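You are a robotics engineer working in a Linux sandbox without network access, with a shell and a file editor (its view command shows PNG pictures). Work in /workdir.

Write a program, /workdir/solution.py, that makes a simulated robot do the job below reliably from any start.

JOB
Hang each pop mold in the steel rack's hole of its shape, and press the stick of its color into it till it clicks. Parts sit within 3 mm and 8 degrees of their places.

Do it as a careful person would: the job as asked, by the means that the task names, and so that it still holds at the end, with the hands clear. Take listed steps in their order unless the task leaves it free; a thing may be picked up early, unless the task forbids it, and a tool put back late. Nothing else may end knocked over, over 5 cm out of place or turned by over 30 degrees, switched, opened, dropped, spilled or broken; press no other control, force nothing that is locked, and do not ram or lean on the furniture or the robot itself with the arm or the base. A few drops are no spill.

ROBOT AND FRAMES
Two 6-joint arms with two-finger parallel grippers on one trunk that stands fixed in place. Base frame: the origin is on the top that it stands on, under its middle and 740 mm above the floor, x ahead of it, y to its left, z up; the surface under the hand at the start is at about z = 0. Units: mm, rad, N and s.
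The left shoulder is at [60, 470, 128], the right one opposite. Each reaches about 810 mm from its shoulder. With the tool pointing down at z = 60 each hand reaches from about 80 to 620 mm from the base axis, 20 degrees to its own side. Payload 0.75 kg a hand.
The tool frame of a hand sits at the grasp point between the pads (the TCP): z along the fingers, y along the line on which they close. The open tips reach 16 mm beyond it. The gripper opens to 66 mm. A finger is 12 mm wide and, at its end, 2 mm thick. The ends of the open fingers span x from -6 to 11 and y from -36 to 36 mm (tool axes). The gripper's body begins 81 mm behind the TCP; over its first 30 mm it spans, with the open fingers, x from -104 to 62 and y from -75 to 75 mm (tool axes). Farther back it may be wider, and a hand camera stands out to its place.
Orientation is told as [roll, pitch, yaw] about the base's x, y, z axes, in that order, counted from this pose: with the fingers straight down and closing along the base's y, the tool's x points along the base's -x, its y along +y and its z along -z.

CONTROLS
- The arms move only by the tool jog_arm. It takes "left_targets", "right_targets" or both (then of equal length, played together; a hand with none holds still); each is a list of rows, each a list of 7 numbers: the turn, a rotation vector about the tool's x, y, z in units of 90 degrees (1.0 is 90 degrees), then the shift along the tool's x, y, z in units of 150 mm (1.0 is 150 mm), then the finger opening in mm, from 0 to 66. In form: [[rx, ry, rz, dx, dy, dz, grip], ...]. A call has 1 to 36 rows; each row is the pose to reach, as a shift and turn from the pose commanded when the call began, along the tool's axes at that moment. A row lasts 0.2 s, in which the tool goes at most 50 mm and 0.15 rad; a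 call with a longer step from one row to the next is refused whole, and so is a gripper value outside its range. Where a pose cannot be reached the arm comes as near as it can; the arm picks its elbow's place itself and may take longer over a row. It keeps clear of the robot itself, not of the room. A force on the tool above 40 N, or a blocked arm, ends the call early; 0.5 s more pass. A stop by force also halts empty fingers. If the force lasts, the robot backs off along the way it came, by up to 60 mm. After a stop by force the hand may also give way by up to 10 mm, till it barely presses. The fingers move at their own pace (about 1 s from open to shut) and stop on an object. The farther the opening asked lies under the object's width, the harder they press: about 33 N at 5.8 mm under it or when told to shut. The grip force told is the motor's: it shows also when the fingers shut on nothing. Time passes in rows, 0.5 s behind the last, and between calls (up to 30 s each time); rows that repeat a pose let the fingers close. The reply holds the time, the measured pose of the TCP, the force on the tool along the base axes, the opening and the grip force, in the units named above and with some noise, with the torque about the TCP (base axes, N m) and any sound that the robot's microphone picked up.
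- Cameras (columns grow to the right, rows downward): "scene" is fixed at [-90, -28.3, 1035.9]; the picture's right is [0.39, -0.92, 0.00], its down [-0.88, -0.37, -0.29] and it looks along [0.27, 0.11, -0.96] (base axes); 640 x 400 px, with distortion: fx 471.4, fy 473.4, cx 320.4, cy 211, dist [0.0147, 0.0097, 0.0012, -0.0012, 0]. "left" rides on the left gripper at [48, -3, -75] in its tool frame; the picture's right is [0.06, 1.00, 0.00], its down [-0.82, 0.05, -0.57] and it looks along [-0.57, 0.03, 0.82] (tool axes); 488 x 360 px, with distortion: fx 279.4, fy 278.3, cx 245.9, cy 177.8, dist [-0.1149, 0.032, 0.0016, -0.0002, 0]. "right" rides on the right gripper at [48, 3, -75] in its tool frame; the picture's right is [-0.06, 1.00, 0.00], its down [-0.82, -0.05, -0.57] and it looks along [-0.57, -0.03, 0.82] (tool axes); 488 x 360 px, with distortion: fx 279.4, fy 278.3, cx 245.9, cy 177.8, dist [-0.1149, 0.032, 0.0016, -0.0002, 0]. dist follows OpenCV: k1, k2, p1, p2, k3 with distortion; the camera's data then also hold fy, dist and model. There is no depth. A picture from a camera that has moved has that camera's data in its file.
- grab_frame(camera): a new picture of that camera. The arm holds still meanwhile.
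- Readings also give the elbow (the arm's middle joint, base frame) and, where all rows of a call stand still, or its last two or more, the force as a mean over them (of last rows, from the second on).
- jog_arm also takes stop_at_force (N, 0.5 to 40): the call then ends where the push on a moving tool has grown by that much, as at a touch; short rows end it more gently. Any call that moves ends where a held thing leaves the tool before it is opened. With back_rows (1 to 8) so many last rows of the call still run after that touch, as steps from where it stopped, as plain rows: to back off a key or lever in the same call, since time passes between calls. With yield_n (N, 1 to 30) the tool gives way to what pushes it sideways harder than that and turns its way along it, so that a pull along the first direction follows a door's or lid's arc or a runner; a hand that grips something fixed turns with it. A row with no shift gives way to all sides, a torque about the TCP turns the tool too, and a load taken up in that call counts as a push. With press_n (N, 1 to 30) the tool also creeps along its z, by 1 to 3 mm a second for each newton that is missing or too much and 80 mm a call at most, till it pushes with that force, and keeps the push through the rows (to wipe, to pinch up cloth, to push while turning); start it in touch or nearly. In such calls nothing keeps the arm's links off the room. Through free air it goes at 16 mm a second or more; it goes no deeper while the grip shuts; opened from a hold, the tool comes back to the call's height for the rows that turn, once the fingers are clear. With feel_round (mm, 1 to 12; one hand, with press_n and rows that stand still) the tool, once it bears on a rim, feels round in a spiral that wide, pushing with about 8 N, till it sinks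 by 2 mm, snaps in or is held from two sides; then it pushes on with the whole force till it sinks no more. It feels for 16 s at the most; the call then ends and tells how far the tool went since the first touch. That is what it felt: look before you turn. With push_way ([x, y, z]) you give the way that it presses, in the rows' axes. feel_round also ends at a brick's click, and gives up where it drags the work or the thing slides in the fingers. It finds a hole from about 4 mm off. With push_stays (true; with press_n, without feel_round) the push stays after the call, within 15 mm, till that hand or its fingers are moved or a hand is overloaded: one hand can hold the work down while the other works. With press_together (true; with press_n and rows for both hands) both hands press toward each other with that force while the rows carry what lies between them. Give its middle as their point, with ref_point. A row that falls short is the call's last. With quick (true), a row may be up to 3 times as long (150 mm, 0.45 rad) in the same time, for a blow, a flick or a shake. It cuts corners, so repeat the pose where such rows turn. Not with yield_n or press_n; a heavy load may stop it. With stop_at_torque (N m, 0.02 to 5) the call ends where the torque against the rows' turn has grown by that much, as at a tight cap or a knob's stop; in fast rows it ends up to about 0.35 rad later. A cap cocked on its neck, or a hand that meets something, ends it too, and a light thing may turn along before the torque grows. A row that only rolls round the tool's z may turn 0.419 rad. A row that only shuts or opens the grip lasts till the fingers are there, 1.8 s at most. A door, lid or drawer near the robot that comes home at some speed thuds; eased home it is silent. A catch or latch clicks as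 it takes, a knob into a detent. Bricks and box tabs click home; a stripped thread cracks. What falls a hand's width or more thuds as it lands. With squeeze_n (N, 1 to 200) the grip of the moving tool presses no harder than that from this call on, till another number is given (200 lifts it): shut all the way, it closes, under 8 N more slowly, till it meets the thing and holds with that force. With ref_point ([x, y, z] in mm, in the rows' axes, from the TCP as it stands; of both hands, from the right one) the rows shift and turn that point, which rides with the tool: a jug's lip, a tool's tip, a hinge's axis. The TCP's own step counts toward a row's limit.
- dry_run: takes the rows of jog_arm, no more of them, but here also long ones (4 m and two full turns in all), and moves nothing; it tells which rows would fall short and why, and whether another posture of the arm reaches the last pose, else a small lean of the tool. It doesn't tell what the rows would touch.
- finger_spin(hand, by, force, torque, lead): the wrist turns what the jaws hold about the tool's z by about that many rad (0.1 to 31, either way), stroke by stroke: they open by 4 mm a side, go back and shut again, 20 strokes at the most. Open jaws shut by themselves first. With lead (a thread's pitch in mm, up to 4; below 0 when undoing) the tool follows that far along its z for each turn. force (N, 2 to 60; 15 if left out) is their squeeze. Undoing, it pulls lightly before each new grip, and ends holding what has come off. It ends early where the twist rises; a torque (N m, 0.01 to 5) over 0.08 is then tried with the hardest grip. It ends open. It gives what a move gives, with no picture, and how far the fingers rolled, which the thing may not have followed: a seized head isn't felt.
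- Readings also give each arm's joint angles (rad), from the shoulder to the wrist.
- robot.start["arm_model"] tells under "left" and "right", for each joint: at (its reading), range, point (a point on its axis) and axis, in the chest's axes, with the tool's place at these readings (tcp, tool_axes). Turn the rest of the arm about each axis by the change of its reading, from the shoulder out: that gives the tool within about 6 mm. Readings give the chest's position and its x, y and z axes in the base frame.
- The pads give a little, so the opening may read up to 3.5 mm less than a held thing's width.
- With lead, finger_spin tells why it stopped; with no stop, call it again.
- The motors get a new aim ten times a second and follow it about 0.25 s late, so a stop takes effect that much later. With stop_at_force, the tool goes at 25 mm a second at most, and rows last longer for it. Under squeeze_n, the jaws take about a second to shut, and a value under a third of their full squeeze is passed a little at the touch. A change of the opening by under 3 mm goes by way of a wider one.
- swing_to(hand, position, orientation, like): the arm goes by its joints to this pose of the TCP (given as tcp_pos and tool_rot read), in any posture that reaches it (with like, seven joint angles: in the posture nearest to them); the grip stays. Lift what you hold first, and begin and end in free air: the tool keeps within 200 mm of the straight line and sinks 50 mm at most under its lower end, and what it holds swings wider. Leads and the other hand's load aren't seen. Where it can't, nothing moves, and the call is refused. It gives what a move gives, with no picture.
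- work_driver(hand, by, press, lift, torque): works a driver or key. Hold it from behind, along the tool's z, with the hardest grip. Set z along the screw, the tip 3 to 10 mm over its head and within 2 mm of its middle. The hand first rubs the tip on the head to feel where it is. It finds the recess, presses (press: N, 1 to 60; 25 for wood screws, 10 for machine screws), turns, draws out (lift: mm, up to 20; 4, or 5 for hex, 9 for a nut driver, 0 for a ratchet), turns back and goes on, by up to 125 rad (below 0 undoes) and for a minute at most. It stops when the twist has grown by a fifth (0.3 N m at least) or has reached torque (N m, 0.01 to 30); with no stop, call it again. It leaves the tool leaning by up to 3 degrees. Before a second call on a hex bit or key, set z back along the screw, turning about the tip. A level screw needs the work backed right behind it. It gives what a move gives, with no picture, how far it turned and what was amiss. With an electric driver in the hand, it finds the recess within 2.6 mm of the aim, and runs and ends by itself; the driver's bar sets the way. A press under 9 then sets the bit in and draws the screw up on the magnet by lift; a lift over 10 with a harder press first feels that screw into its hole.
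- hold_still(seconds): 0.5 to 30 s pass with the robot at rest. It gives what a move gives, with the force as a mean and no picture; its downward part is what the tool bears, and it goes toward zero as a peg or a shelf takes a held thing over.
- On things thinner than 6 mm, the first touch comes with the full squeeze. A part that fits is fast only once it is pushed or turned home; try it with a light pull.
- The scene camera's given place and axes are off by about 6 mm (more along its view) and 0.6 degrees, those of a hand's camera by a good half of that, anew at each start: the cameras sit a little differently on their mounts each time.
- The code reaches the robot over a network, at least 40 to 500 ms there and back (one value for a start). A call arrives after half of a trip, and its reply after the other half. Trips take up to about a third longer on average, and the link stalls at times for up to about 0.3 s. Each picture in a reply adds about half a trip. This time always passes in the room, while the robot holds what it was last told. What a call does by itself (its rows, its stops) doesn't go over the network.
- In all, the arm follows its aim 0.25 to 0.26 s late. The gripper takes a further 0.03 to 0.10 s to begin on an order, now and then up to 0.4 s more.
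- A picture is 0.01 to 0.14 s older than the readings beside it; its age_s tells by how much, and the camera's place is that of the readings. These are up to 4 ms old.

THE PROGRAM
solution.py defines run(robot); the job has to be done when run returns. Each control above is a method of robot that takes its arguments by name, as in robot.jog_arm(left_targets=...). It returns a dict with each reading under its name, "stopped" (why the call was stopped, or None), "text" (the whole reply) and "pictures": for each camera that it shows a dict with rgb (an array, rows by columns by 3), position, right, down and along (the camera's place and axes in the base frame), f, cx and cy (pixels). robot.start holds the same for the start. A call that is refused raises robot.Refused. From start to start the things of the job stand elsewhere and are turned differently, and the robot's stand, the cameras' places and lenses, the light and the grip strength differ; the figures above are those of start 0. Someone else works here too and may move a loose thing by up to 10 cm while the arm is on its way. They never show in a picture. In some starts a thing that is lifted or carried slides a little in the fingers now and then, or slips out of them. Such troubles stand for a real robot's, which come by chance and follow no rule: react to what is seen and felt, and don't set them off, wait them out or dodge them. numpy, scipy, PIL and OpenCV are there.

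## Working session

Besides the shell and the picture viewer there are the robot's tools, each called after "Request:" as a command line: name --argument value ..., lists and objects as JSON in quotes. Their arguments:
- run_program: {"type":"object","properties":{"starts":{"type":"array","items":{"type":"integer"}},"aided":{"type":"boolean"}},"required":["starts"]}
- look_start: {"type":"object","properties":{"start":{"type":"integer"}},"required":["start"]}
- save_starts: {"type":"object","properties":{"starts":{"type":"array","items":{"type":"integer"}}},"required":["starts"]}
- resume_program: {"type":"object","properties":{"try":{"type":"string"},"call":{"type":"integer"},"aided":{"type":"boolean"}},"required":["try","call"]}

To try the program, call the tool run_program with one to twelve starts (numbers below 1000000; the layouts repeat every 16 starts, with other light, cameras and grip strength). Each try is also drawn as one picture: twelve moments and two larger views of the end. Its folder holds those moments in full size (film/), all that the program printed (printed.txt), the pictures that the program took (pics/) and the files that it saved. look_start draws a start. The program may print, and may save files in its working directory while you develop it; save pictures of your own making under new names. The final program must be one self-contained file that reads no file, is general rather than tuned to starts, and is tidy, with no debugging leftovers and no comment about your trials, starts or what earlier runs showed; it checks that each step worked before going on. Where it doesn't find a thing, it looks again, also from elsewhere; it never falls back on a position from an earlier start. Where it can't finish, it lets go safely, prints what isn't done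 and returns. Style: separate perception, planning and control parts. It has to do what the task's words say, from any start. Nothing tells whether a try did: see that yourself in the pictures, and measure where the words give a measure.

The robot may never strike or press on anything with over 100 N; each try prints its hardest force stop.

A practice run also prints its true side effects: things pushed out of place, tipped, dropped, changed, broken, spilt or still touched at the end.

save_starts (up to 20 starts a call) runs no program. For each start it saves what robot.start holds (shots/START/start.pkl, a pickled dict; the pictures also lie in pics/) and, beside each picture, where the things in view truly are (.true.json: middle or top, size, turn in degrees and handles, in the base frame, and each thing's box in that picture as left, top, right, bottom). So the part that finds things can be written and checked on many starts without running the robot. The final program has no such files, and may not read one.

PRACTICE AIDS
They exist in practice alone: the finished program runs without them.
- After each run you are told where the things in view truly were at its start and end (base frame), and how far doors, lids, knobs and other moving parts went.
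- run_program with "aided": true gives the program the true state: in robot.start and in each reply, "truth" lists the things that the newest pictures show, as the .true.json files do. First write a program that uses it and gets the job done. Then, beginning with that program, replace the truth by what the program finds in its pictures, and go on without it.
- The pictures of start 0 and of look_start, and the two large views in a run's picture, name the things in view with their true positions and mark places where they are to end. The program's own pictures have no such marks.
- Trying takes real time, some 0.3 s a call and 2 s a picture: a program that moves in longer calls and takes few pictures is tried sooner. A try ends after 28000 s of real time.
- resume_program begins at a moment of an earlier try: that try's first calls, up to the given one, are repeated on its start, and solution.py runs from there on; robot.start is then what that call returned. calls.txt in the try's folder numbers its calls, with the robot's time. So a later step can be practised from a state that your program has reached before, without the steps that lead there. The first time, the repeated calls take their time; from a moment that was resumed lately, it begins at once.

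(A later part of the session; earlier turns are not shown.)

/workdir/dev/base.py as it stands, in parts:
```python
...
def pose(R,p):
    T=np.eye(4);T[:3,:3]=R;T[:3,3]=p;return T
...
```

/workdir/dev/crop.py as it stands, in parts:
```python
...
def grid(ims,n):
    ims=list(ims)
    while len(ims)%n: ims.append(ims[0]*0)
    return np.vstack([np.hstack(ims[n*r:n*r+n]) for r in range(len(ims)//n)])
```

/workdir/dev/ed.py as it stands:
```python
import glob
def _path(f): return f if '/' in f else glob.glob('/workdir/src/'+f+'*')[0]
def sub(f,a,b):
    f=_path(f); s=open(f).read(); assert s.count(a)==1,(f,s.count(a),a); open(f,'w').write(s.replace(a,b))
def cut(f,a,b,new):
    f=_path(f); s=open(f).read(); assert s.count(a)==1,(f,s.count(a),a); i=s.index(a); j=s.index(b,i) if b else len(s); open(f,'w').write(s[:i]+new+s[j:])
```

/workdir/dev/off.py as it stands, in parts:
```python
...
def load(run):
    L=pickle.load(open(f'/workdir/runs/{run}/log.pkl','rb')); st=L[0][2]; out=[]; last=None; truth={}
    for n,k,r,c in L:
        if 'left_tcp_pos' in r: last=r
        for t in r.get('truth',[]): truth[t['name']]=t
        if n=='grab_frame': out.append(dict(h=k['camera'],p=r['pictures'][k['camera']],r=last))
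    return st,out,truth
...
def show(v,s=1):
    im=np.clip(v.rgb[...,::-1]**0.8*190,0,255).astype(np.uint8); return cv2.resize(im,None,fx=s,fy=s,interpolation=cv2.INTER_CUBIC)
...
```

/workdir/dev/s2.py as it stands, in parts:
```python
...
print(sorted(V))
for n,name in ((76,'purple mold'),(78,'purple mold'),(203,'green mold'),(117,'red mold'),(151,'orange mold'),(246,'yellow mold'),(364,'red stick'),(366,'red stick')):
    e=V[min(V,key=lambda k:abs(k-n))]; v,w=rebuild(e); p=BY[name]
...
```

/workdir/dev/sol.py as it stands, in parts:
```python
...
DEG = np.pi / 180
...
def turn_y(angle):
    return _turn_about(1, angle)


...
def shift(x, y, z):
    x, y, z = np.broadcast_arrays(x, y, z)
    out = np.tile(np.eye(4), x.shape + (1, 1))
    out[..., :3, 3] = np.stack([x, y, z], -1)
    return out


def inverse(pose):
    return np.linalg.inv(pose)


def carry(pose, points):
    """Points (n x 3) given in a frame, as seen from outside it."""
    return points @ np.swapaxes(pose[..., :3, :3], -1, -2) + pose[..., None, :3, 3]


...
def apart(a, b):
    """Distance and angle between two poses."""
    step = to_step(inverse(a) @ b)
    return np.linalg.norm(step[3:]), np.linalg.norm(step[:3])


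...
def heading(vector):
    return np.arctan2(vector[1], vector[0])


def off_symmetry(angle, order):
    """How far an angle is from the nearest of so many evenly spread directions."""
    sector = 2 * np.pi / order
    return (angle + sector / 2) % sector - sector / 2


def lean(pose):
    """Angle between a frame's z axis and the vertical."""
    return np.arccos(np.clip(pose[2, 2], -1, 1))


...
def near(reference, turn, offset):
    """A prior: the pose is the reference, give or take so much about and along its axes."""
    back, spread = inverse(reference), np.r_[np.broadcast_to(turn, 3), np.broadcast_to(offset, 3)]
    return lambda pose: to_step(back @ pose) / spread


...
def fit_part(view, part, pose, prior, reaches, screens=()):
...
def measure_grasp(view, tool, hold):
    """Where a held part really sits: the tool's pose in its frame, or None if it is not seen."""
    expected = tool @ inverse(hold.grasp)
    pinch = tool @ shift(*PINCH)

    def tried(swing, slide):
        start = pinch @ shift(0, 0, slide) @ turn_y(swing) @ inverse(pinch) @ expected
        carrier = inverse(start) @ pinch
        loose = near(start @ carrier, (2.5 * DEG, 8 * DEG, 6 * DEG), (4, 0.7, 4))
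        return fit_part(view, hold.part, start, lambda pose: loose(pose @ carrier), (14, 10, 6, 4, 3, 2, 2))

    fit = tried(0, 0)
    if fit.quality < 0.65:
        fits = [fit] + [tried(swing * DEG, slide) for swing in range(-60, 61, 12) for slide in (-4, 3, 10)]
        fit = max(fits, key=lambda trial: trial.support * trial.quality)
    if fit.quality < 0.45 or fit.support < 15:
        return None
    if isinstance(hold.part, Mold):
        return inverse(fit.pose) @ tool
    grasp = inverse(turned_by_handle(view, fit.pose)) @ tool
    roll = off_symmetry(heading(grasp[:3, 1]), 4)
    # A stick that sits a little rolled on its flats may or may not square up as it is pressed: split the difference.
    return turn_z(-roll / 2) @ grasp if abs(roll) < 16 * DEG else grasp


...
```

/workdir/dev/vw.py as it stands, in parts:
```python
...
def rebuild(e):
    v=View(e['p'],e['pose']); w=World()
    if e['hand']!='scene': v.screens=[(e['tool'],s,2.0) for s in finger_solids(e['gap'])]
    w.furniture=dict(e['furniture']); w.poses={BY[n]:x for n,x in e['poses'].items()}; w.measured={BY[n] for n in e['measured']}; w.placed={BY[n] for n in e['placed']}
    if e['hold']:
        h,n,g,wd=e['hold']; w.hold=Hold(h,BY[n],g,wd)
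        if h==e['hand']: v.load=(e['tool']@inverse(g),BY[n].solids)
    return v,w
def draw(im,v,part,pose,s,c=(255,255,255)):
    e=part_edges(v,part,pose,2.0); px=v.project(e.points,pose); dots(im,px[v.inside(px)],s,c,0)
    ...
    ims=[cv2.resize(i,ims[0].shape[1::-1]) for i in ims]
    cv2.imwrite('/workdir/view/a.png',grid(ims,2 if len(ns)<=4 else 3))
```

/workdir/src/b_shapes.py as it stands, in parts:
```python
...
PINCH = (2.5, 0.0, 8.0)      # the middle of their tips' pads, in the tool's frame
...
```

```bash
cd /workdir/dev; cat > m1.py <<'E'
from vw import *
H=[e for e in pickle.load(open('holds_014.pkl','rb')) if e['run']=='21' and e['hold'][1]=='yellow mold']
ims=[]
for e in H:
    v,w=rebuild(e); v.load=None; g=measure_grasp(v,e['tool'],w.hold); pose=e['tool']@inverse(g)
    f=fit_part(v,w.hold.part,pose,near(pose,0.01*DEG,0.01),(2,))
    t=e['truth']; print(e['n'],'q',round(f.quality,2),f.count,round(f.share,2),'lean',round(lean(pose)/DEG,1),np.round(pose[:2,2]/DEG,1),'yaw',round(heading(pose[:3,0])/DEG%90,1),'| truth',t and (t['tilt'],t['yaw']%90))
    im=show(v,1.3); draw(im,v,w.hold.part,pose,1.3); cv2.putText(im,str(e['n']),(4,16),0,0.55,(0,0,255),2); ims.append(im)
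cv2.imwrite('/workdir/view/a.png',grid(ims[1:5],2))
E
python3 m1.py
```

```text
222 q 0.66 215 0.9 lean 1.2 [-1.  -0.7] yaw 79.8 | truth (0, 80.0)
227 q 0.64 217 0.9 lean 5.2 [-4.9 -1.9] yaw 0.3 | truth (2, 4.0)
235 q 0.62 226 0.94 lean 3.5 [3.1 1.5] yaw 7.6 | truth (4, 7.0)
240 q 0.66 211 0.88 lean 3.8 [-3.  -2.2] yaw 6.7 | truth (0, 3.0)
247 q 0.64 225 0.94 lean 3.2 [3.1 0.8] yaw 1.0 | truth (3, 0.0)
270 q 0.65 225 0.94 lean 1.0 [-0.9 -0.4] yaw 30.2 | truth (0, 30.0)
276 q 0.64 215 0.9 lean 0.8 [-0.8  0.1] yaw 0.6 | truth (3, 0.0)
```

View /workdir/view/a.png

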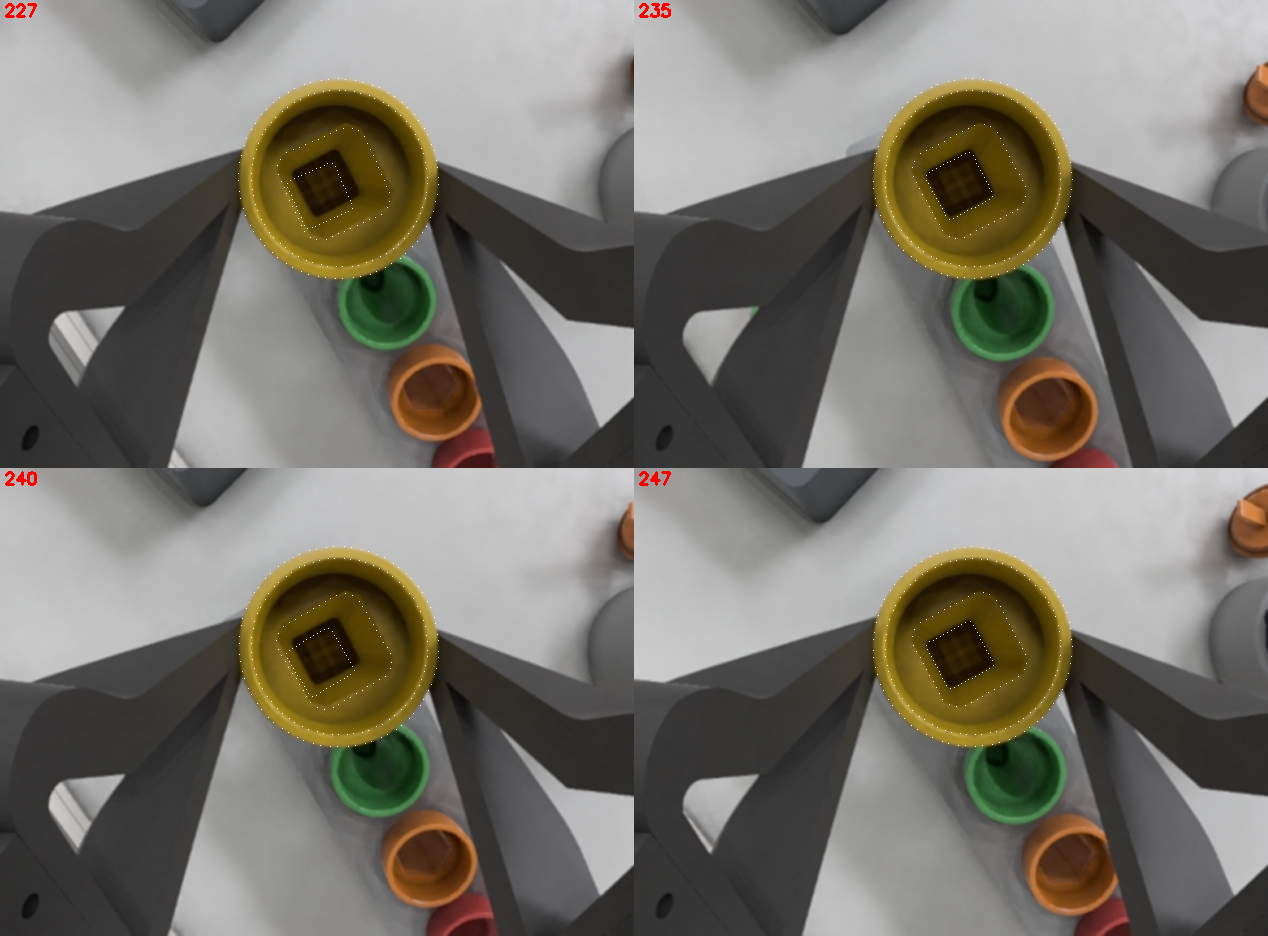

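```bash
cd /workdir/dev; cat > m2.py <<'E'
from vw import *
H=[e for b in ('011','014') for e in pickle.load(open(f'holds_{b}.pkl','rb')) if e['truth'] and 'mold' in e['hold'][1]]
out=[]
for e in H:
    v,w=rebuild(e); v.load=None; hold=w.hold; tool=e['tool']
    expected = tool @ inverse(hold.grasp); pinch = tool @ shift(*PINCH)
    def tried(swing, slide,reaches=(14, 10, 6, 4, 3, 2, 2)):
        start = pinch @ shift(0, 0, slide) @ turn_y(swing) @ inverse(pinch) @ expected
        carrier = inverse(start) @ pinch
        loose = near(start @ carrier, (2.5 * DEG, 8 * DEG, 6 * DEG), (4, 0.7, 4))
        return fit_part(v, hold.part, start, lambda pose: loose(pose @ carrier), reaches)
    f0=tried(0,0); f1=tried(0,0,(4,3,2,2)); fs=[]
    if f0.quality<0.65: fs=[tried(swing * DEG, slide) for swing in range(-60, 61, 12) for slide in (-4, 3, 10)]
    out.append((e['run'],e['n'],e['hold'][1],e['truth'],expected,f0,f1,fs))
    if fs:
        b=max(fs,key=lambda t:t.support*t.quality); t=e['truth']
        def d(f): return f"{f.support*f.quality:.0f}/{f.support:.0f} q{f.quality:.2f} lean{lean(f.pose)/DEG-t['tilt']:.1f} yaw{off_symmetry(heading(f.pose[:3,0])-t['yaw']*DEG,hold.part.symmetry)/DEG:.0f} mv{apart(f.pose,expected)[1]/DEG:.0f}"
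        print(e['run'],e['n'],e['hold'][1],'tilt',t['tilt'],'|',d(f0),'|',d(f1),'|',d(b))
print(len(H))
E
time python3 m2.py
```

```text
18 191 green mold tilt 1 | 91/142 q0.64 lean-0.9 yaw1 mv1 | 91/142 q0.64 lean-0.9 yaw1 mv1 | 91/142 q0.64 lean-0.9 yaw1 mv1
19 69 purple mold tilt 0 | 92/144 q0.64 lean0.4 yaw0 mv1 | 94/145 q0.65 lean0.3 yaw0 mv1 | 96/142 q0.68 lean0.2 yaw-0 mv1
19 131 orange mold tilt 0 | 95/150 q0.63 lean0.1 yaw-1 mv0 | 96/151 q0.64 lean0.1 yaw-1 mv0 | 97/151 q0.64 lean0.1 yaw-1 mv0
19 166 green mold tilt 0 | 91/141 q0.64 lean0.3 yaw-0 mv1 | 90/140 q0.64 lean0.3 yaw-0 mv1 | 91/141 q0.64 lean0.3 yaw-0 mv1
19 173 green mold tilt 1 | 86/138 q0.63 lean0.1 yaw1 mv1 | 86/138 q0.63 lean0.0 yaw1 mv1 | 88/139 q0.63 lean0.0 yaw1 mv1
19 205 yellow mold tilt 0 | 94/147 q0.64 lean0.1 yaw-1 mv1 | 94/147 q0.64 lean0.1 yaw-1 mv1 | 95/147 q0.65 lean0.1 yaw-1 mv1
20 212 yellow mold tilt 1 | 86/139 q0.61 lean-0.4 yaw-0 mv2 | 85/139 q0.61 lean-0.4 yaw-0 mv2 | 86/139 q0.61 lean-0.4 yaw-0 mv2
22 65 purple mold tilt 1 | 64/120 q0.53 lean-0.0 yaw-0 mv1 | 64/120 q0.53 lean-0.0 yaw-0 mv1 | 65/121 q0.54 lean0.1 yaw-0 mv2
22 71 purple mold tilt 1 | 66/122 q0.54 lean-0.7 yaw-0 mv1 | 65/121 q0.54 lean-0.8 yaw-0 mv1 | 66/122 q0.54 lean-0.8 yaw-0 mv1
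22 82 purple mold tilt 2 | 65/122 q0.54 lean-1.3 yaw1 mv0 | 66/122 q0.54 lean-1.3 yaw1 mv0 | 66/122 q0.54 lean-1.4 yaw1 mv0
22 87 purple mold tilt 1 | 65/121 q0.54 lean-0.9 yaw1 mv0 | 65/121 q0.54 lean-0.9 yaw1 mv0 | 65/121 q0.54 lean-0.9 yaw1 mv0
22 114 red mold tilt 0 | 88/141 q0.63 lean1.1 yaw1 mv3 | 90/142 q0.63 lean1.1 yaw1 mv3 | 88/141 q0.63 lean1.1 yaw1 mv3
22 119 red mold tilt 1 | 89/141 q0.63 lean-0.3 yaw1 mv1 | 91/143 q0.64 lean-0.3 yaw1 mv1 | 92/143 q0.64 lean-0.3 yaw1 mv1
22 193 green mold tilt 0 | 84/135 q0.62 lean0.4 yaw1 mv2 | 85/136 q0.62 lean0.3 yaw0 mv2 | 84/136 q0.62 lean0.4 yaw1 mv2
22 196 green mold tilt 1 | 93/143 q0.65 lean-0.1 yaw1 mv0 | 92/142 q0.65 lean-0.1 yaw1 mv0 | 93/143 q0.65 lean-0.1 yaw1 mv0
22 256 yellow mold tilt 0 | 86/142 q0.60 lean0.4 yaw-0 mv1 | 85/142 q0.60 lean0.4 yaw-0 mv1 | 86/143 q0.60 lean0.4 yaw-0 mv1
22 259 yellow mold tilt 1 | 94/149 q0.63 lean-0.5 yaw0 mv0 | 94/149 q0.63 lean-0.5 yaw0 mv0 | 94/149 q0.63 lean-0.5 yaw0 mv0
22 288 yellow mold tilt 1 | 87/136 q0.64 lean0.2 yaw-0 mv1 | 86/136 q0.64 lean0.1 yaw-1 mv1 | 88/137 q0.64 lean0.2 yaw-0 mv1
24 210 yellow mold tilt 1 | 99/153 q0.65 lean-0.5 yaw-0 mv1 | 99/153 q0.65 lean-0.6 yaw-0 mv1 | 100/153 q0.65 lean-0.5 yaw-0 mv1
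25 58 purple mold tilt 0 | 72/122 q0.59 lean0.9 yaw0 mv1 | 72/122 q0.59 lean0.9 yaw0 mv1 | 72/122 q0.59 lean0.9 yaw0 mv1
25 63 purple mold tilt 0 | 58/111 q0.52 lean0.2 yaw0 mv0 | 59/112 q0.53 lean0.2 yaw0 mv0 | 58/111 q0.52 lean0.2 yaw0 mv0
25 152 orange mold tilt 0 | 89/146 q0.61 lean0.3 yaw-2 mv1 | 90/146 q0.61 lean0.3 yaw-2 mv1 | 90/147 q0.61 lean0.3 yaw-2 mv2
25 157 orange mold tilt 0 | 100/155 q0.65 lean0.6 yaw0 mv2 | 100/155 q0.64 lean0.6 yaw0 mv2 | 101/156 q0.65 lean0.6 yaw0 mv2
25 191 green mold tilt 1 | 66/121 q0.54 lean0.9 yaw-1 mv5 | 67/121 q0.55 lean0.9 yaw-1 mv5 | 68/122 q0.55 lean0.9 yaw-1 mv4
25 196 green mold tilt 1 | 90/140 q0.64 lean-0.6 yaw0 mv1 | 90/140 q0.64 lean-0.5 yaw0 mv1 | 90/141 q0.64 lean-0.6 yaw0 mv1
26 192 green mold tilt 0 | 71/126 q0.56 lean0.2 yaw0 mv0 | 73/128 q0.57 lean0.6 yaw-0 mv1 | 74/129 q0.58 lean0.6 yaw-0 mv1
26 197 green mold tilt 1 | 84/136 q0.62 lean0.6 yaw0 mv2 | 83/135 q0.61 lean0.6 yaw-0 mv2 | 84/136 q0.62 lean0.6 yaw-0 mv2
26 229 yellow mold tilt 1 | 91/145 q0.63 lean-0.5 yaw-0 mv1 | 91/145 q0.63 lean-0.5 yaw-0 mv1 | 92/145 q0.63 lean-0.5 yaw-0 mv1
27 238 yellow mold tilt 1 | 92/143 q0.64 lean-0.4 yaw0 mv0 | 84/136 q0.62 lean-0.3 yaw-0 mv1 | 92/143 q0.64 lean-0.4 yaw0 mv0
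27 243 yellow mold tilt 1 | 95/147 q0.65 lean-0.4 yaw-0 mv0 | 95/147 q0.65 lean-0.5 yaw-0 mv0 | 95/147 q0.65 lean-0.5 yaw-0 mv0
29 69 purple mold tilt 1 | 92/141 q0.65 lean-0.8 yaw1 mv0 | 92/142 q0.65 lean-0.8 yaw1 mv0 | 94/143 q0.65 lean-0.7 yaw1 mv0
29 126 orange mold tilt 0 | 83/133 q0.63 lean3.6 yaw0 mv4 | 87/135 q0.65 lean1.7 yaw0 mv1 | 103/146 q0.71 lean2.6 yaw3 mv3
29 132 orange mold tilt 3 | 87/136 q0.64 lean-1.0 yaw0 mv3 | 109/156 q0.70 lean-2.3 yaw1 mv2 | 105/152 q0.69 lean-2.4 yaw2 mv1
29 198 yellow mold tilt 0 | 82/130 q0.63 lean2.1 yaw1 mv2 | 76/125 q0.61 lean0.9 yaw1 mv1 | 83/132 q0.63 lean2.1 yaw0 mv2
31 166 green mold tilt 1 | 64/119 q0.54 lean0.4 yaw1 mv1 | 64/119 q0.54 lean0.4 yaw1 mv1 | 64/120 q0.54 lean0.5 yaw1 mv1
31 171 green mold tilt 2 | 81/135 q0.60 lean0.8 yaw0 mv4 | 82/135 q0.61 lean0.8 yaw0 mv4 | 82/135 q0.61 lean0.8 yaw0 mv4
31 205 yellow mold tilt 0 | 88/141 q0.62 lean1.8 yaw1 mv3 | 87/141 q0.62 lean1.8 yaw1 mv3 | 78/131 q0.60 lean7.4 yaw2 mv8
31 208 yellow mold tilt 1 | 89/141 q0.63 lean0.4 yaw2 mv1 | 88/141 q0.63 lean0.4 yaw2 mv1 | 99/148 q0.67 lean7.0 yaw1 mv7
31 237 yellow mold tilt 0 | 87/140 q0.62 lean0.4 yaw1 mv0 | 88/141 q0.63 lean0.4 yaw1 mv0 | 89/142 q0.63 lean0.4 yaw1 mv0
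21 227 yellow mold tilt 2 | 87/137 q0.63 lean3.2 yaw-4 mv6 | 86/140 q0.62 lean-0.6 yaw-0 mv1 | 89/139 q0.64 lean3.2 yaw-4 mv6
21 240 yellow mold tilt 0 | 87/137 q0.63 lean1.2 yaw0 mv1 | 89/142 q0.63 lean0.2 yaw0 mv1 | 88/137 q0.65 lean3.8 yaw4 mv5
21 247 yellow mold tilt 3 | 94/145 q0.65 lean0.2 yaw1 mv4 | 93/144 q0.64 lean0.2 yaw1 mv4 | 92/144 q0.64 lean0.2 yaw1 mv4
21 270 yellow mold tilt 0 | 92/144 q0.64 lean1.0 yaw0 mv1 | 97/148 q0.66 lean1.5 yaw0 mv2 | 89/138 q0.65 lean7.6 yaw-0 mv7
21 276 yellow mold tilt 3 | 89/138 q0.64 lean-2.2 yaw1 mv3 | 88/138 q0.64 lean-2.6 yaw1 mv3 | 90/139 q0.65 lean-2.2 yaw1 mv3
23 209 yellow mold tilt 0 | 86/137 q0.63 lean0.6 yaw0 mv1 | 86/137 q0.63 lean0.6 yaw0 mv1 | 86/137 q0.63 lean0.5 yaw0 mv1
25 63 purple mold tilt 1 | 75/125 q0.60 lean-0.0 yaw1 mv1 | 75/125 q0.60 lean-0.0 yaw1 mv1 | 77/127 q0.61 lean0.0 yaw1 mv1
25 68 purple mold tilt 0 | 58/110 q0.53 lean0.4 yaw0 mv0 | 57/109 q0.52 lean0.3 yaw1 mv0 | 58/110 q0.53 lean0.4 yaw0 mv0
25 166 orange mold tilt 0 | 87/143 q0.61 lean0.9 yaw-1 mv1 | 87/142 q0.61 lean0.9 yaw-1 mv1 | 87/143 q0.61 lean0.9 yaw-1 mv1
25 209 green mold tilt 1 | 72/126 q0.57 lean0.3 yaw0 mv3 | 71/125 q0.57 lean0.3 yaw0 mv3 | 72/126 q0.57 lean0.3 yaw0 mv3
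25 215 green mold tilt 1 | 92/143 q0.65 lean-0.6 yaw1 mv0 | 92/143 q0.65 lean-0.6 yaw1 mv0 | 93/144 q0.65 lean-0.6 yaw1 mv0
27 191 green mold tilt 0 | 80/130 q0.62 lean1.2 yaw3 mv3 | 83/132 q0.63 lean1.2 yaw3 mv3 | 82/131 q0.62 lean1.3 yaw3 mv3
27 195 green mold tilt 1 | 80/129 q0.62 lean-0.3 yaw2 mv1 | 79/129 q0.61 lean-0.3 yaw3 mv1 | 80/129 q0.62 lean-0.3 yaw2 mv1
27 220 green mold tilt 1 | 68/120 q0.57 lean-0.3 yaw-1 mv1 | 68/121 q0.56 lean-0.6 yaw-1 mv1 | 69/122 q0.57 lean-0.1 yaw-2 mv1
27 225 green mold tilt 1 | 80/131 q0.61 lean0.1 yaw-1 mv2 | 79/131 q0.61 lean0.1 yaw-1 mv2 | 80/131 q0.61 lean0.0 yaw-1 mv2
28 82 purple mold tilt 0 | 78/134 q0.58 lean0.5 yaw1 mv1 | 77/133 q0.58 lean0.5 yaw1 mv1 | 77/134 q0.58 lean0.5 yaw1 mv1
28 88 purple mold tilt 1 | 82/138 q0.59 lean-0.3 yaw-1 mv1 | 81/138 q0.59 lean-0.3 yaw-1 mv1 | 81/138 q0.59 lean-0.3 yaw-1 mv1
30 108 purple mold tilt 1 | 84/138 q0.61 lean-0.3 yaw-0 mv1 | 83/138 q0.61 lean-0.3 yaw-0 mv1 | 84/138 q0.61 lean-0.3 yaw-0 mv1
30 113 purple mold tilt 1 | 79/134 q0.59 lean-0.8 yaw-0 mv0 | 80/135 q0.59 lean-1.0 yaw-0 mv0 | 80/135 q0.59 lean-0.7 yaw-0 mv0
30 254 yellow mold tilt 0 | 95/149 q0.64 lean0.0 yaw-1 mv1 | 94/149 q0.63 lean0.0 yaw-1 mv1 | 96/150 q0.64 lean0.1 yaw-1 mv1
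38 74 purple mold tilt 0 | 66/122 q0.54 lean1.2 yaw-0 mv1 | 62/118 q0.52 lean0.8 yaw0 mv1 | 67/123 q0.55 lean1.2 yaw-0 mv1
38 80 purple mold tilt 2 | 67/123 q0.55 lean-0.5 yaw0 mv1 | 68/124 q0.55 lean-0.2 yaw-0 mv1 | 70/126 q0.55 lean-0.1 yaw-0 mv1
38 109 red mold tilt 0 | 87/140 q0.62 lean1.4 yaw2 mv3 | 85/138 q0.61 lean1.4 yaw2 mv3 | 88/140 q0.63 lean1.4 yaw2 mv3
38 115 red mold tilt 2 | 94/145 q0.65 lean-1.1 yaw2 mv2 | 94/146 q0.64 lean-1.1 yaw3 mv2 | 95/147 q0.65 lean-1.1 yaw3 mv2
38 144 orange mold tilt 0 | 87/142 q0.61 lean0.7 yaw-0 mv1 | 88/142 q0.62 lean0.7 yaw-0 mv1 | 89/143 q0.62 lean0.8 yaw-0 mv1
38 149 orange mold tilt 1 | 89/141 q0.63 lean0.4 yaw1 mv1 | 87/142 q0.61 lean-0.4 yaw0 mv1 | 90/144 q0.62 lean1.6 yaw2 mv3
38 186 green mold tilt 0 | 89/141 q0.64 lean0.6 yaw0 mv1 | 88/140 q0.63 lean0.6 yaw0 mv1 | 88/140 q0.63 lean0.6 yaw0 mv1
38 189 green mold tilt 1 | 84/136 q0.62 lean-0.2 yaw1 mv1 | 84/136 q0.62 lean-0.1 yaw1 mv1 | 84/136 q0.62 lean-0.2 yaw1 mv1
38 226 green mold tilt 1 | 83/134 q0.62 lean0.7 yaw-0 mv2 | 87/137 q0.64 lean-0.2 yaw1 mv1 | 85/135 q0.63 lean0.7 yaw-0 mv2
38 266 yellow mold tilt 0 | 82/134 q0.62 lean0.2 yaw1 mv1 | 82/133 q0.62 lean0.2 yaw1 mv1 | 84/135 q0.62 lean0.2 yaw1 mv1
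41 60 purple mold tilt 1 | 73/125 q0.59 lean-0.3 yaw-0 mv1 | 73/125 q0.59 lean-0.3 yaw-0 mv1 | 73/125 q0.59 lean-0.3 yaw-0 mv1
41 65 purple mold tilt 1 | 78/129 q0.60 lean-0.3 yaw0 mv1 | 78/129 q0.60 lean-0.2 yaw0 mv1 | 78/129 q0.61 lean-0.3 yaw0 mv1
41 181 green mold tilt 0 | 87/139 q0.62 lean0.7 yaw1 mv1 | 87/139 q0.62 lean0.7 yaw1 mv1 | 87/140 q0.62 lean0.7 yaw1 mv1
43 151 orange mold tilt 1 | 91/142 q0.64 lean-0.3 yaw1 mv1 | 92/142 q0.65 lean0.0 yaw1 mv1 | 101/147 q0.69 lean3.8 yaw-0 mv5
43 155 orange mold tilt 4 | 84/137 q0.61 lean-3.5 yaw-1 mv1 | 83/135 q0.62 lean-3.6 yaw-2 mv1 | 96/144 q0.67 lean3.3 yaw-2 mv7
43 176 orange mold tilt 0 | 87/138 q0.63 lean1.5 yaw-1 mv2 | 88/139 q0.63 lean1.9 yaw-1 mv2 | 97/145 q0.66 lean2.4 yaw-1 mv3
43 274 yellow mold tilt 1 | 81/131 q0.62 lean-0.5 yaw-0 mv1 | 77/128 q0.60 lean-0.5 yaw-0 mv1 | 83/133 q0.63 lean-0.6 yaw-0 mv1
46 187 green mold tilt 0 | 88/139 q0.64 lean0.7 yaw-2 mv2 | 88/139 q0.64 lean0.7 yaw-2 mv2 | 89/139 q0.64 lean0.6 yaw-2 mv2
46 193 green mold tilt 1 | 88/138 q0.63 lean-0.2 yaw-0 mv1 | 88/138 q0.63 lean-0.2 yaw-0 mv1 | 88/138 q0.64 lean-0.2 yaw-0 mv1
46 225 yellow mold tilt 0 | 94/149 q0.63 lean0.4 yaw-0 mv0 | 96/150 q0.64 lean0.4 yaw-0 mv0 | 96/150 q0.64 lean0.4 yaw-0 mv0
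47 184 green mold tilt 0 | 62/118 q0.53 lean0.9 yaw2 mv1 | 62/117 q0.53 lean0.9 yaw2 mv1 | 63/118 q0.53 lean1.0 yaw2 mv1
47 190 green mold tilt 1 | 76/130 q0.59 lean-0.1 yaw1 mv0 | 76/130 q0.58 lean-0.1 yaw1 mv0 | 76/130 q0.58 lean-0.1 yaw1 mv0
47 227 yellow mold tilt 0 | 85/135 q0.63 lean5.7 yaw1 mv6 | 90/142 q0.63 lean0.9 yaw1 mv2 | 91/138 q0.66 lean8.6 yaw9 mv11
47 231 yellow mold tilt 7 | 91/141 q0.64 lean-3.4 yaw12 mv4 | 89/141 q0.63 lean-4.9 yaw10 mv1 | 92/143 q0.65 lean-4.0 yaw12 mv4
47 257 yellow mold tilt 1 | 84/143 q0.59 lean-0.9 yaw0 mv1 | 84/143 q0.59 lean-0.9 yaw0 mv1 | 84/143 q0.59 lean-0.9 yaw0 mv1
47 262 yellow mold tilt 1 | 99/156 q0.63 lean-0.3 yaw1 mv1 | 100/157 q0.64 lean-0.3 yaw1 mv1 | 100/157 q0.64 lean-0.3 yaw1 mv1
257
real	1m55.931s
user	1m55.802s
sys	0m0.311s
```

```bash
cd /workdir/dev; cat > m3.py <<'E'
from vw import *
H=[e for b in ('011','014') for e in pickle.load(open(f'holds_{b}.pkl','rb')) if e['truth'] and 'None' not in e['said']]
part=int(sys.argv[1]); rng=np.random.default_rng(part); out=[]
for e in H[part::2][::3]:
    v,w=rebuild(e); v.load=None; hold=w.hold; tool=e['tool']; pinch = tool @ shift(*PINCH)
    def tried(expected,swing, slide,reaches=(14, 10, 6, 4, 3, 2, 2)):
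        start = pinch @ shift(0, 0, slide) @ turn_y(swing) @ inverse(pinch) @ expected
        carrier = inverse(start) @ pinch
        loose = near(start @ carrier, (2.5 * DEG, 8 * DEG, 6 * DEG), (4, 0.7, 4))
        return fit_part(v, hold.part, start, lambda pose: loose(pose @ carrier), reaches)
    x0=tool @ inverse(hold.grasp); a,b=tried(x0,0,0,(4,3,2,2)),tried(x0,0,0)
    ref=(b if b.support*b.quality>1.2*a.support*a.quality else a).pose
    for sw,sl in ((0,0),(rng.choice([-1,1])*rng.uniform(3,8),rng.uniform(-3,3)),(rng.choice([-1,1])*rng.uniform(8,20),rng.uniform(-4,2))):
        x=pinch@shift(0,0,sl)@turn_y(sw*DEG)@inverse(pinch)@ref if sw else x0
        f1,f0=tried(x,0,0,(4,3,2,2)),tried(x,0,0)
        fs=[tried(x,swing * DEG, slide) for swing in range(-60, 61, 12) for slide in (-4, 3, 10)] if min(f0.quality,f1.quality)<0.65 else []
        out.append((hold.part.name,sw,x,ref,[(f.pose,f.support,f.quality) for f in [f1,f0]+fs]))
pickle.dump(out,open(f'm3_{part}.pkl','wb'))
E
time (python3 m3.py 0 & python3 m3.py 1; wait)
cat > m4.py <<'E'
from vw import *
O=pickle.load(open('m3_0.pkl','rb'))+pickle.load(open('m3_1.pkl','rb'))
def old(x,F):
    f=F[1]
    return max(F[1:],key=lambda t:t[1]*t[2]) if f[2]<0.65 else f
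def new(slope,cap):
    def pick(x,F):
        key=lambda t:t[1]*t[2]/(1+min(apart(t[0],x)[1]/DEG/slope,cap))
        f=max(F[:2],key=key)
        return max(F,key=key) if f[2]<0.65 else f
    return pick
for name,pick in [('old',old),('35/.25',new(35,.25)),('35/.15',new(35,.15)),('60/.15',new(60,.15)),('100/.1',new(100,.1)),('none',new(1e9,0))]:
    line=name.ljust(8)
    for kind,foot in (('mold',-82),('stick',-50)):
        for lo,hi in ((-1,0),(0,8),(8,99)):
            E=np.array([np.linalg.norm((carry(pick(x,F)[0],np.array([[0,0,foot]]))-carry(ref,np.array([[0,0,foot]])))[0,:2]) for n,sw,x,ref,F in O if kind in n and lo<abs(sw)<=hi])
            line+=f" | {kind} {hi}: >3mm {(E>3).sum()}/{len(E)}"
    print(line)
E
python3 m4.py
```

```text
old      | mold 0: >3mm 2/89 | mold 8: >3mm 9/89 | mold 99: >3mm 5/89 | stick 0: >3mm 3/168 | stick 8: >3mm 3/168 | stick 99: >3mm 12/168
35/.25   | mold 0: >3mm 1/89 | mold 8: >3mm 7/89 | mold 99: >3mm 5/89 | stick 0: >3mm 2/168 | stick 8: >3mm 3/168 | stick 99: >3mm 14/168
35/.15   | mold 0: >3mm 1/89 | mold 8: >3mm 9/89 | mold 99: >3mm 5/89 | stick 0: >3mm 2/168 | stick 8: >3mm 3/168 | stick 99: >3mm 13/168
60/.15   | mold 0: >3mm 1/89 | mold 8: >3mm 7/89 | mold 99: >3mm 5/89 | stick 0: >3mm 2/168 | stick 8: >3mm 3/168 | stick 99: >3mm 13/168
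100/.1   | mold 0: >3mm 1/89 | mold 8: >3mm 8/89 | mold 99: >3mm 5/89 | stick 0: >3mm 2/168 | stick 8: >3mm 3/168 | stick 99: >3mm 13/168
none     | mold 0: >3mm 1/89 | mold 8: >3mm 9/89 | mold 99: >3mm 5/89 | stick 0: >3mm 2/168 | stick 8: >3mm 3/168 | stick 99: >3mm 13/168
real	4m32.713s
user	8m43.498s
sys	0m1.119s
```

```bash
cd /workdir/dev; python3 - <<'E'
from ed import *
cut('e','''    def tried(swing, slide):''','''    if fit.quality < 0.45 or fit.support < 15:''','''    def tried(swing, slide, reaches=(14, 10, 6, 4, 3, 2, 2)):
        start = pinch @ shift(0, 0, slide) @ turn_y(swing) @ inverse(pinch) @ expected
        carrier = inverse(start) @ pinch
        loose = near(start @ carrier, (2.5 * DEG, 8 * DEG, 6 * DEG), (4, 0.7, 4))
        return fit_part(view, hold.part, start, lambda pose: loose(pose @ carrier), reaches)

    def merit(trial):
        """The farther a fit has the part swing in the fingers, the better it has to be."""
        return trial.support * trial.quality / (1 + min(apart(trial.pose, expected)[1] / (35 * DEG), 0.25))

    fit = max(tried(0, 0, (4, 3, 2, 2)), tried(0, 0), key=merit)
    if fit.quality < 0.65:
        fits = [tried(swing * DEG, slide) for swing in range(-60, 61, 12) for slide in (-4, 3, 10)]
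        fit = max([fit, *fits], key=merit)
''')
E
python3 build.py dbg.py; python3 names.py sol.py; cat build.py
```

```text
unused local normals in polygon
unused local tip in finger_solids
unused local knuckle in finger_solids
unused local odds in __init__
unused local hue in __init__
unused local key in genexpr
unused local edges in find_filled_rack
unused local k in find_leaflet
unused local x in find_table_edge
unused local foot in links
unused local score in turned_by_handle
unused local pose in survey_furniture
unused local fresh in survey_from_afar
unused local own in survey_from_afar
unused local own in survey_closely
unused local fit in survey_closely
unused local points in grasps_of
unused local side in _detours
unused local inward in above
unused local chest in __init__
unused globals ['run']
unused methods []
unknown attrs ['Refused', 'T', 'add', 'all', 'any', 'append', 'argmax', 'argmin', 'astype', 'clear', 'discard', 'dry_run', 'equations', 'get', 'grab_frame', 'index', 'items', 'jog_arm', 'max', 'mean', 'min', 'pop', 'ravel', 'remove', 'reshape', 'shape', 'sort', 'sum', 'suppress', 'tolist', 'update', 'values', 'x']
long 301 121
long 1437 122
long 1514 122
import glob,sys
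txt=''.join(open(f).read() for f in sorted(glob.glob('/workdir/src/*.py')))
open('/workdir/dev/sol.py','w').write(txt)
if len(sys.argv)>1:
    extra='' if sys.argv[1]=='final' else ''.join(open('/workdir/dev/'+a).read() for a in sys.argv[1:])
    open('/workdir/solution.py','w').write(txt+extra)
```

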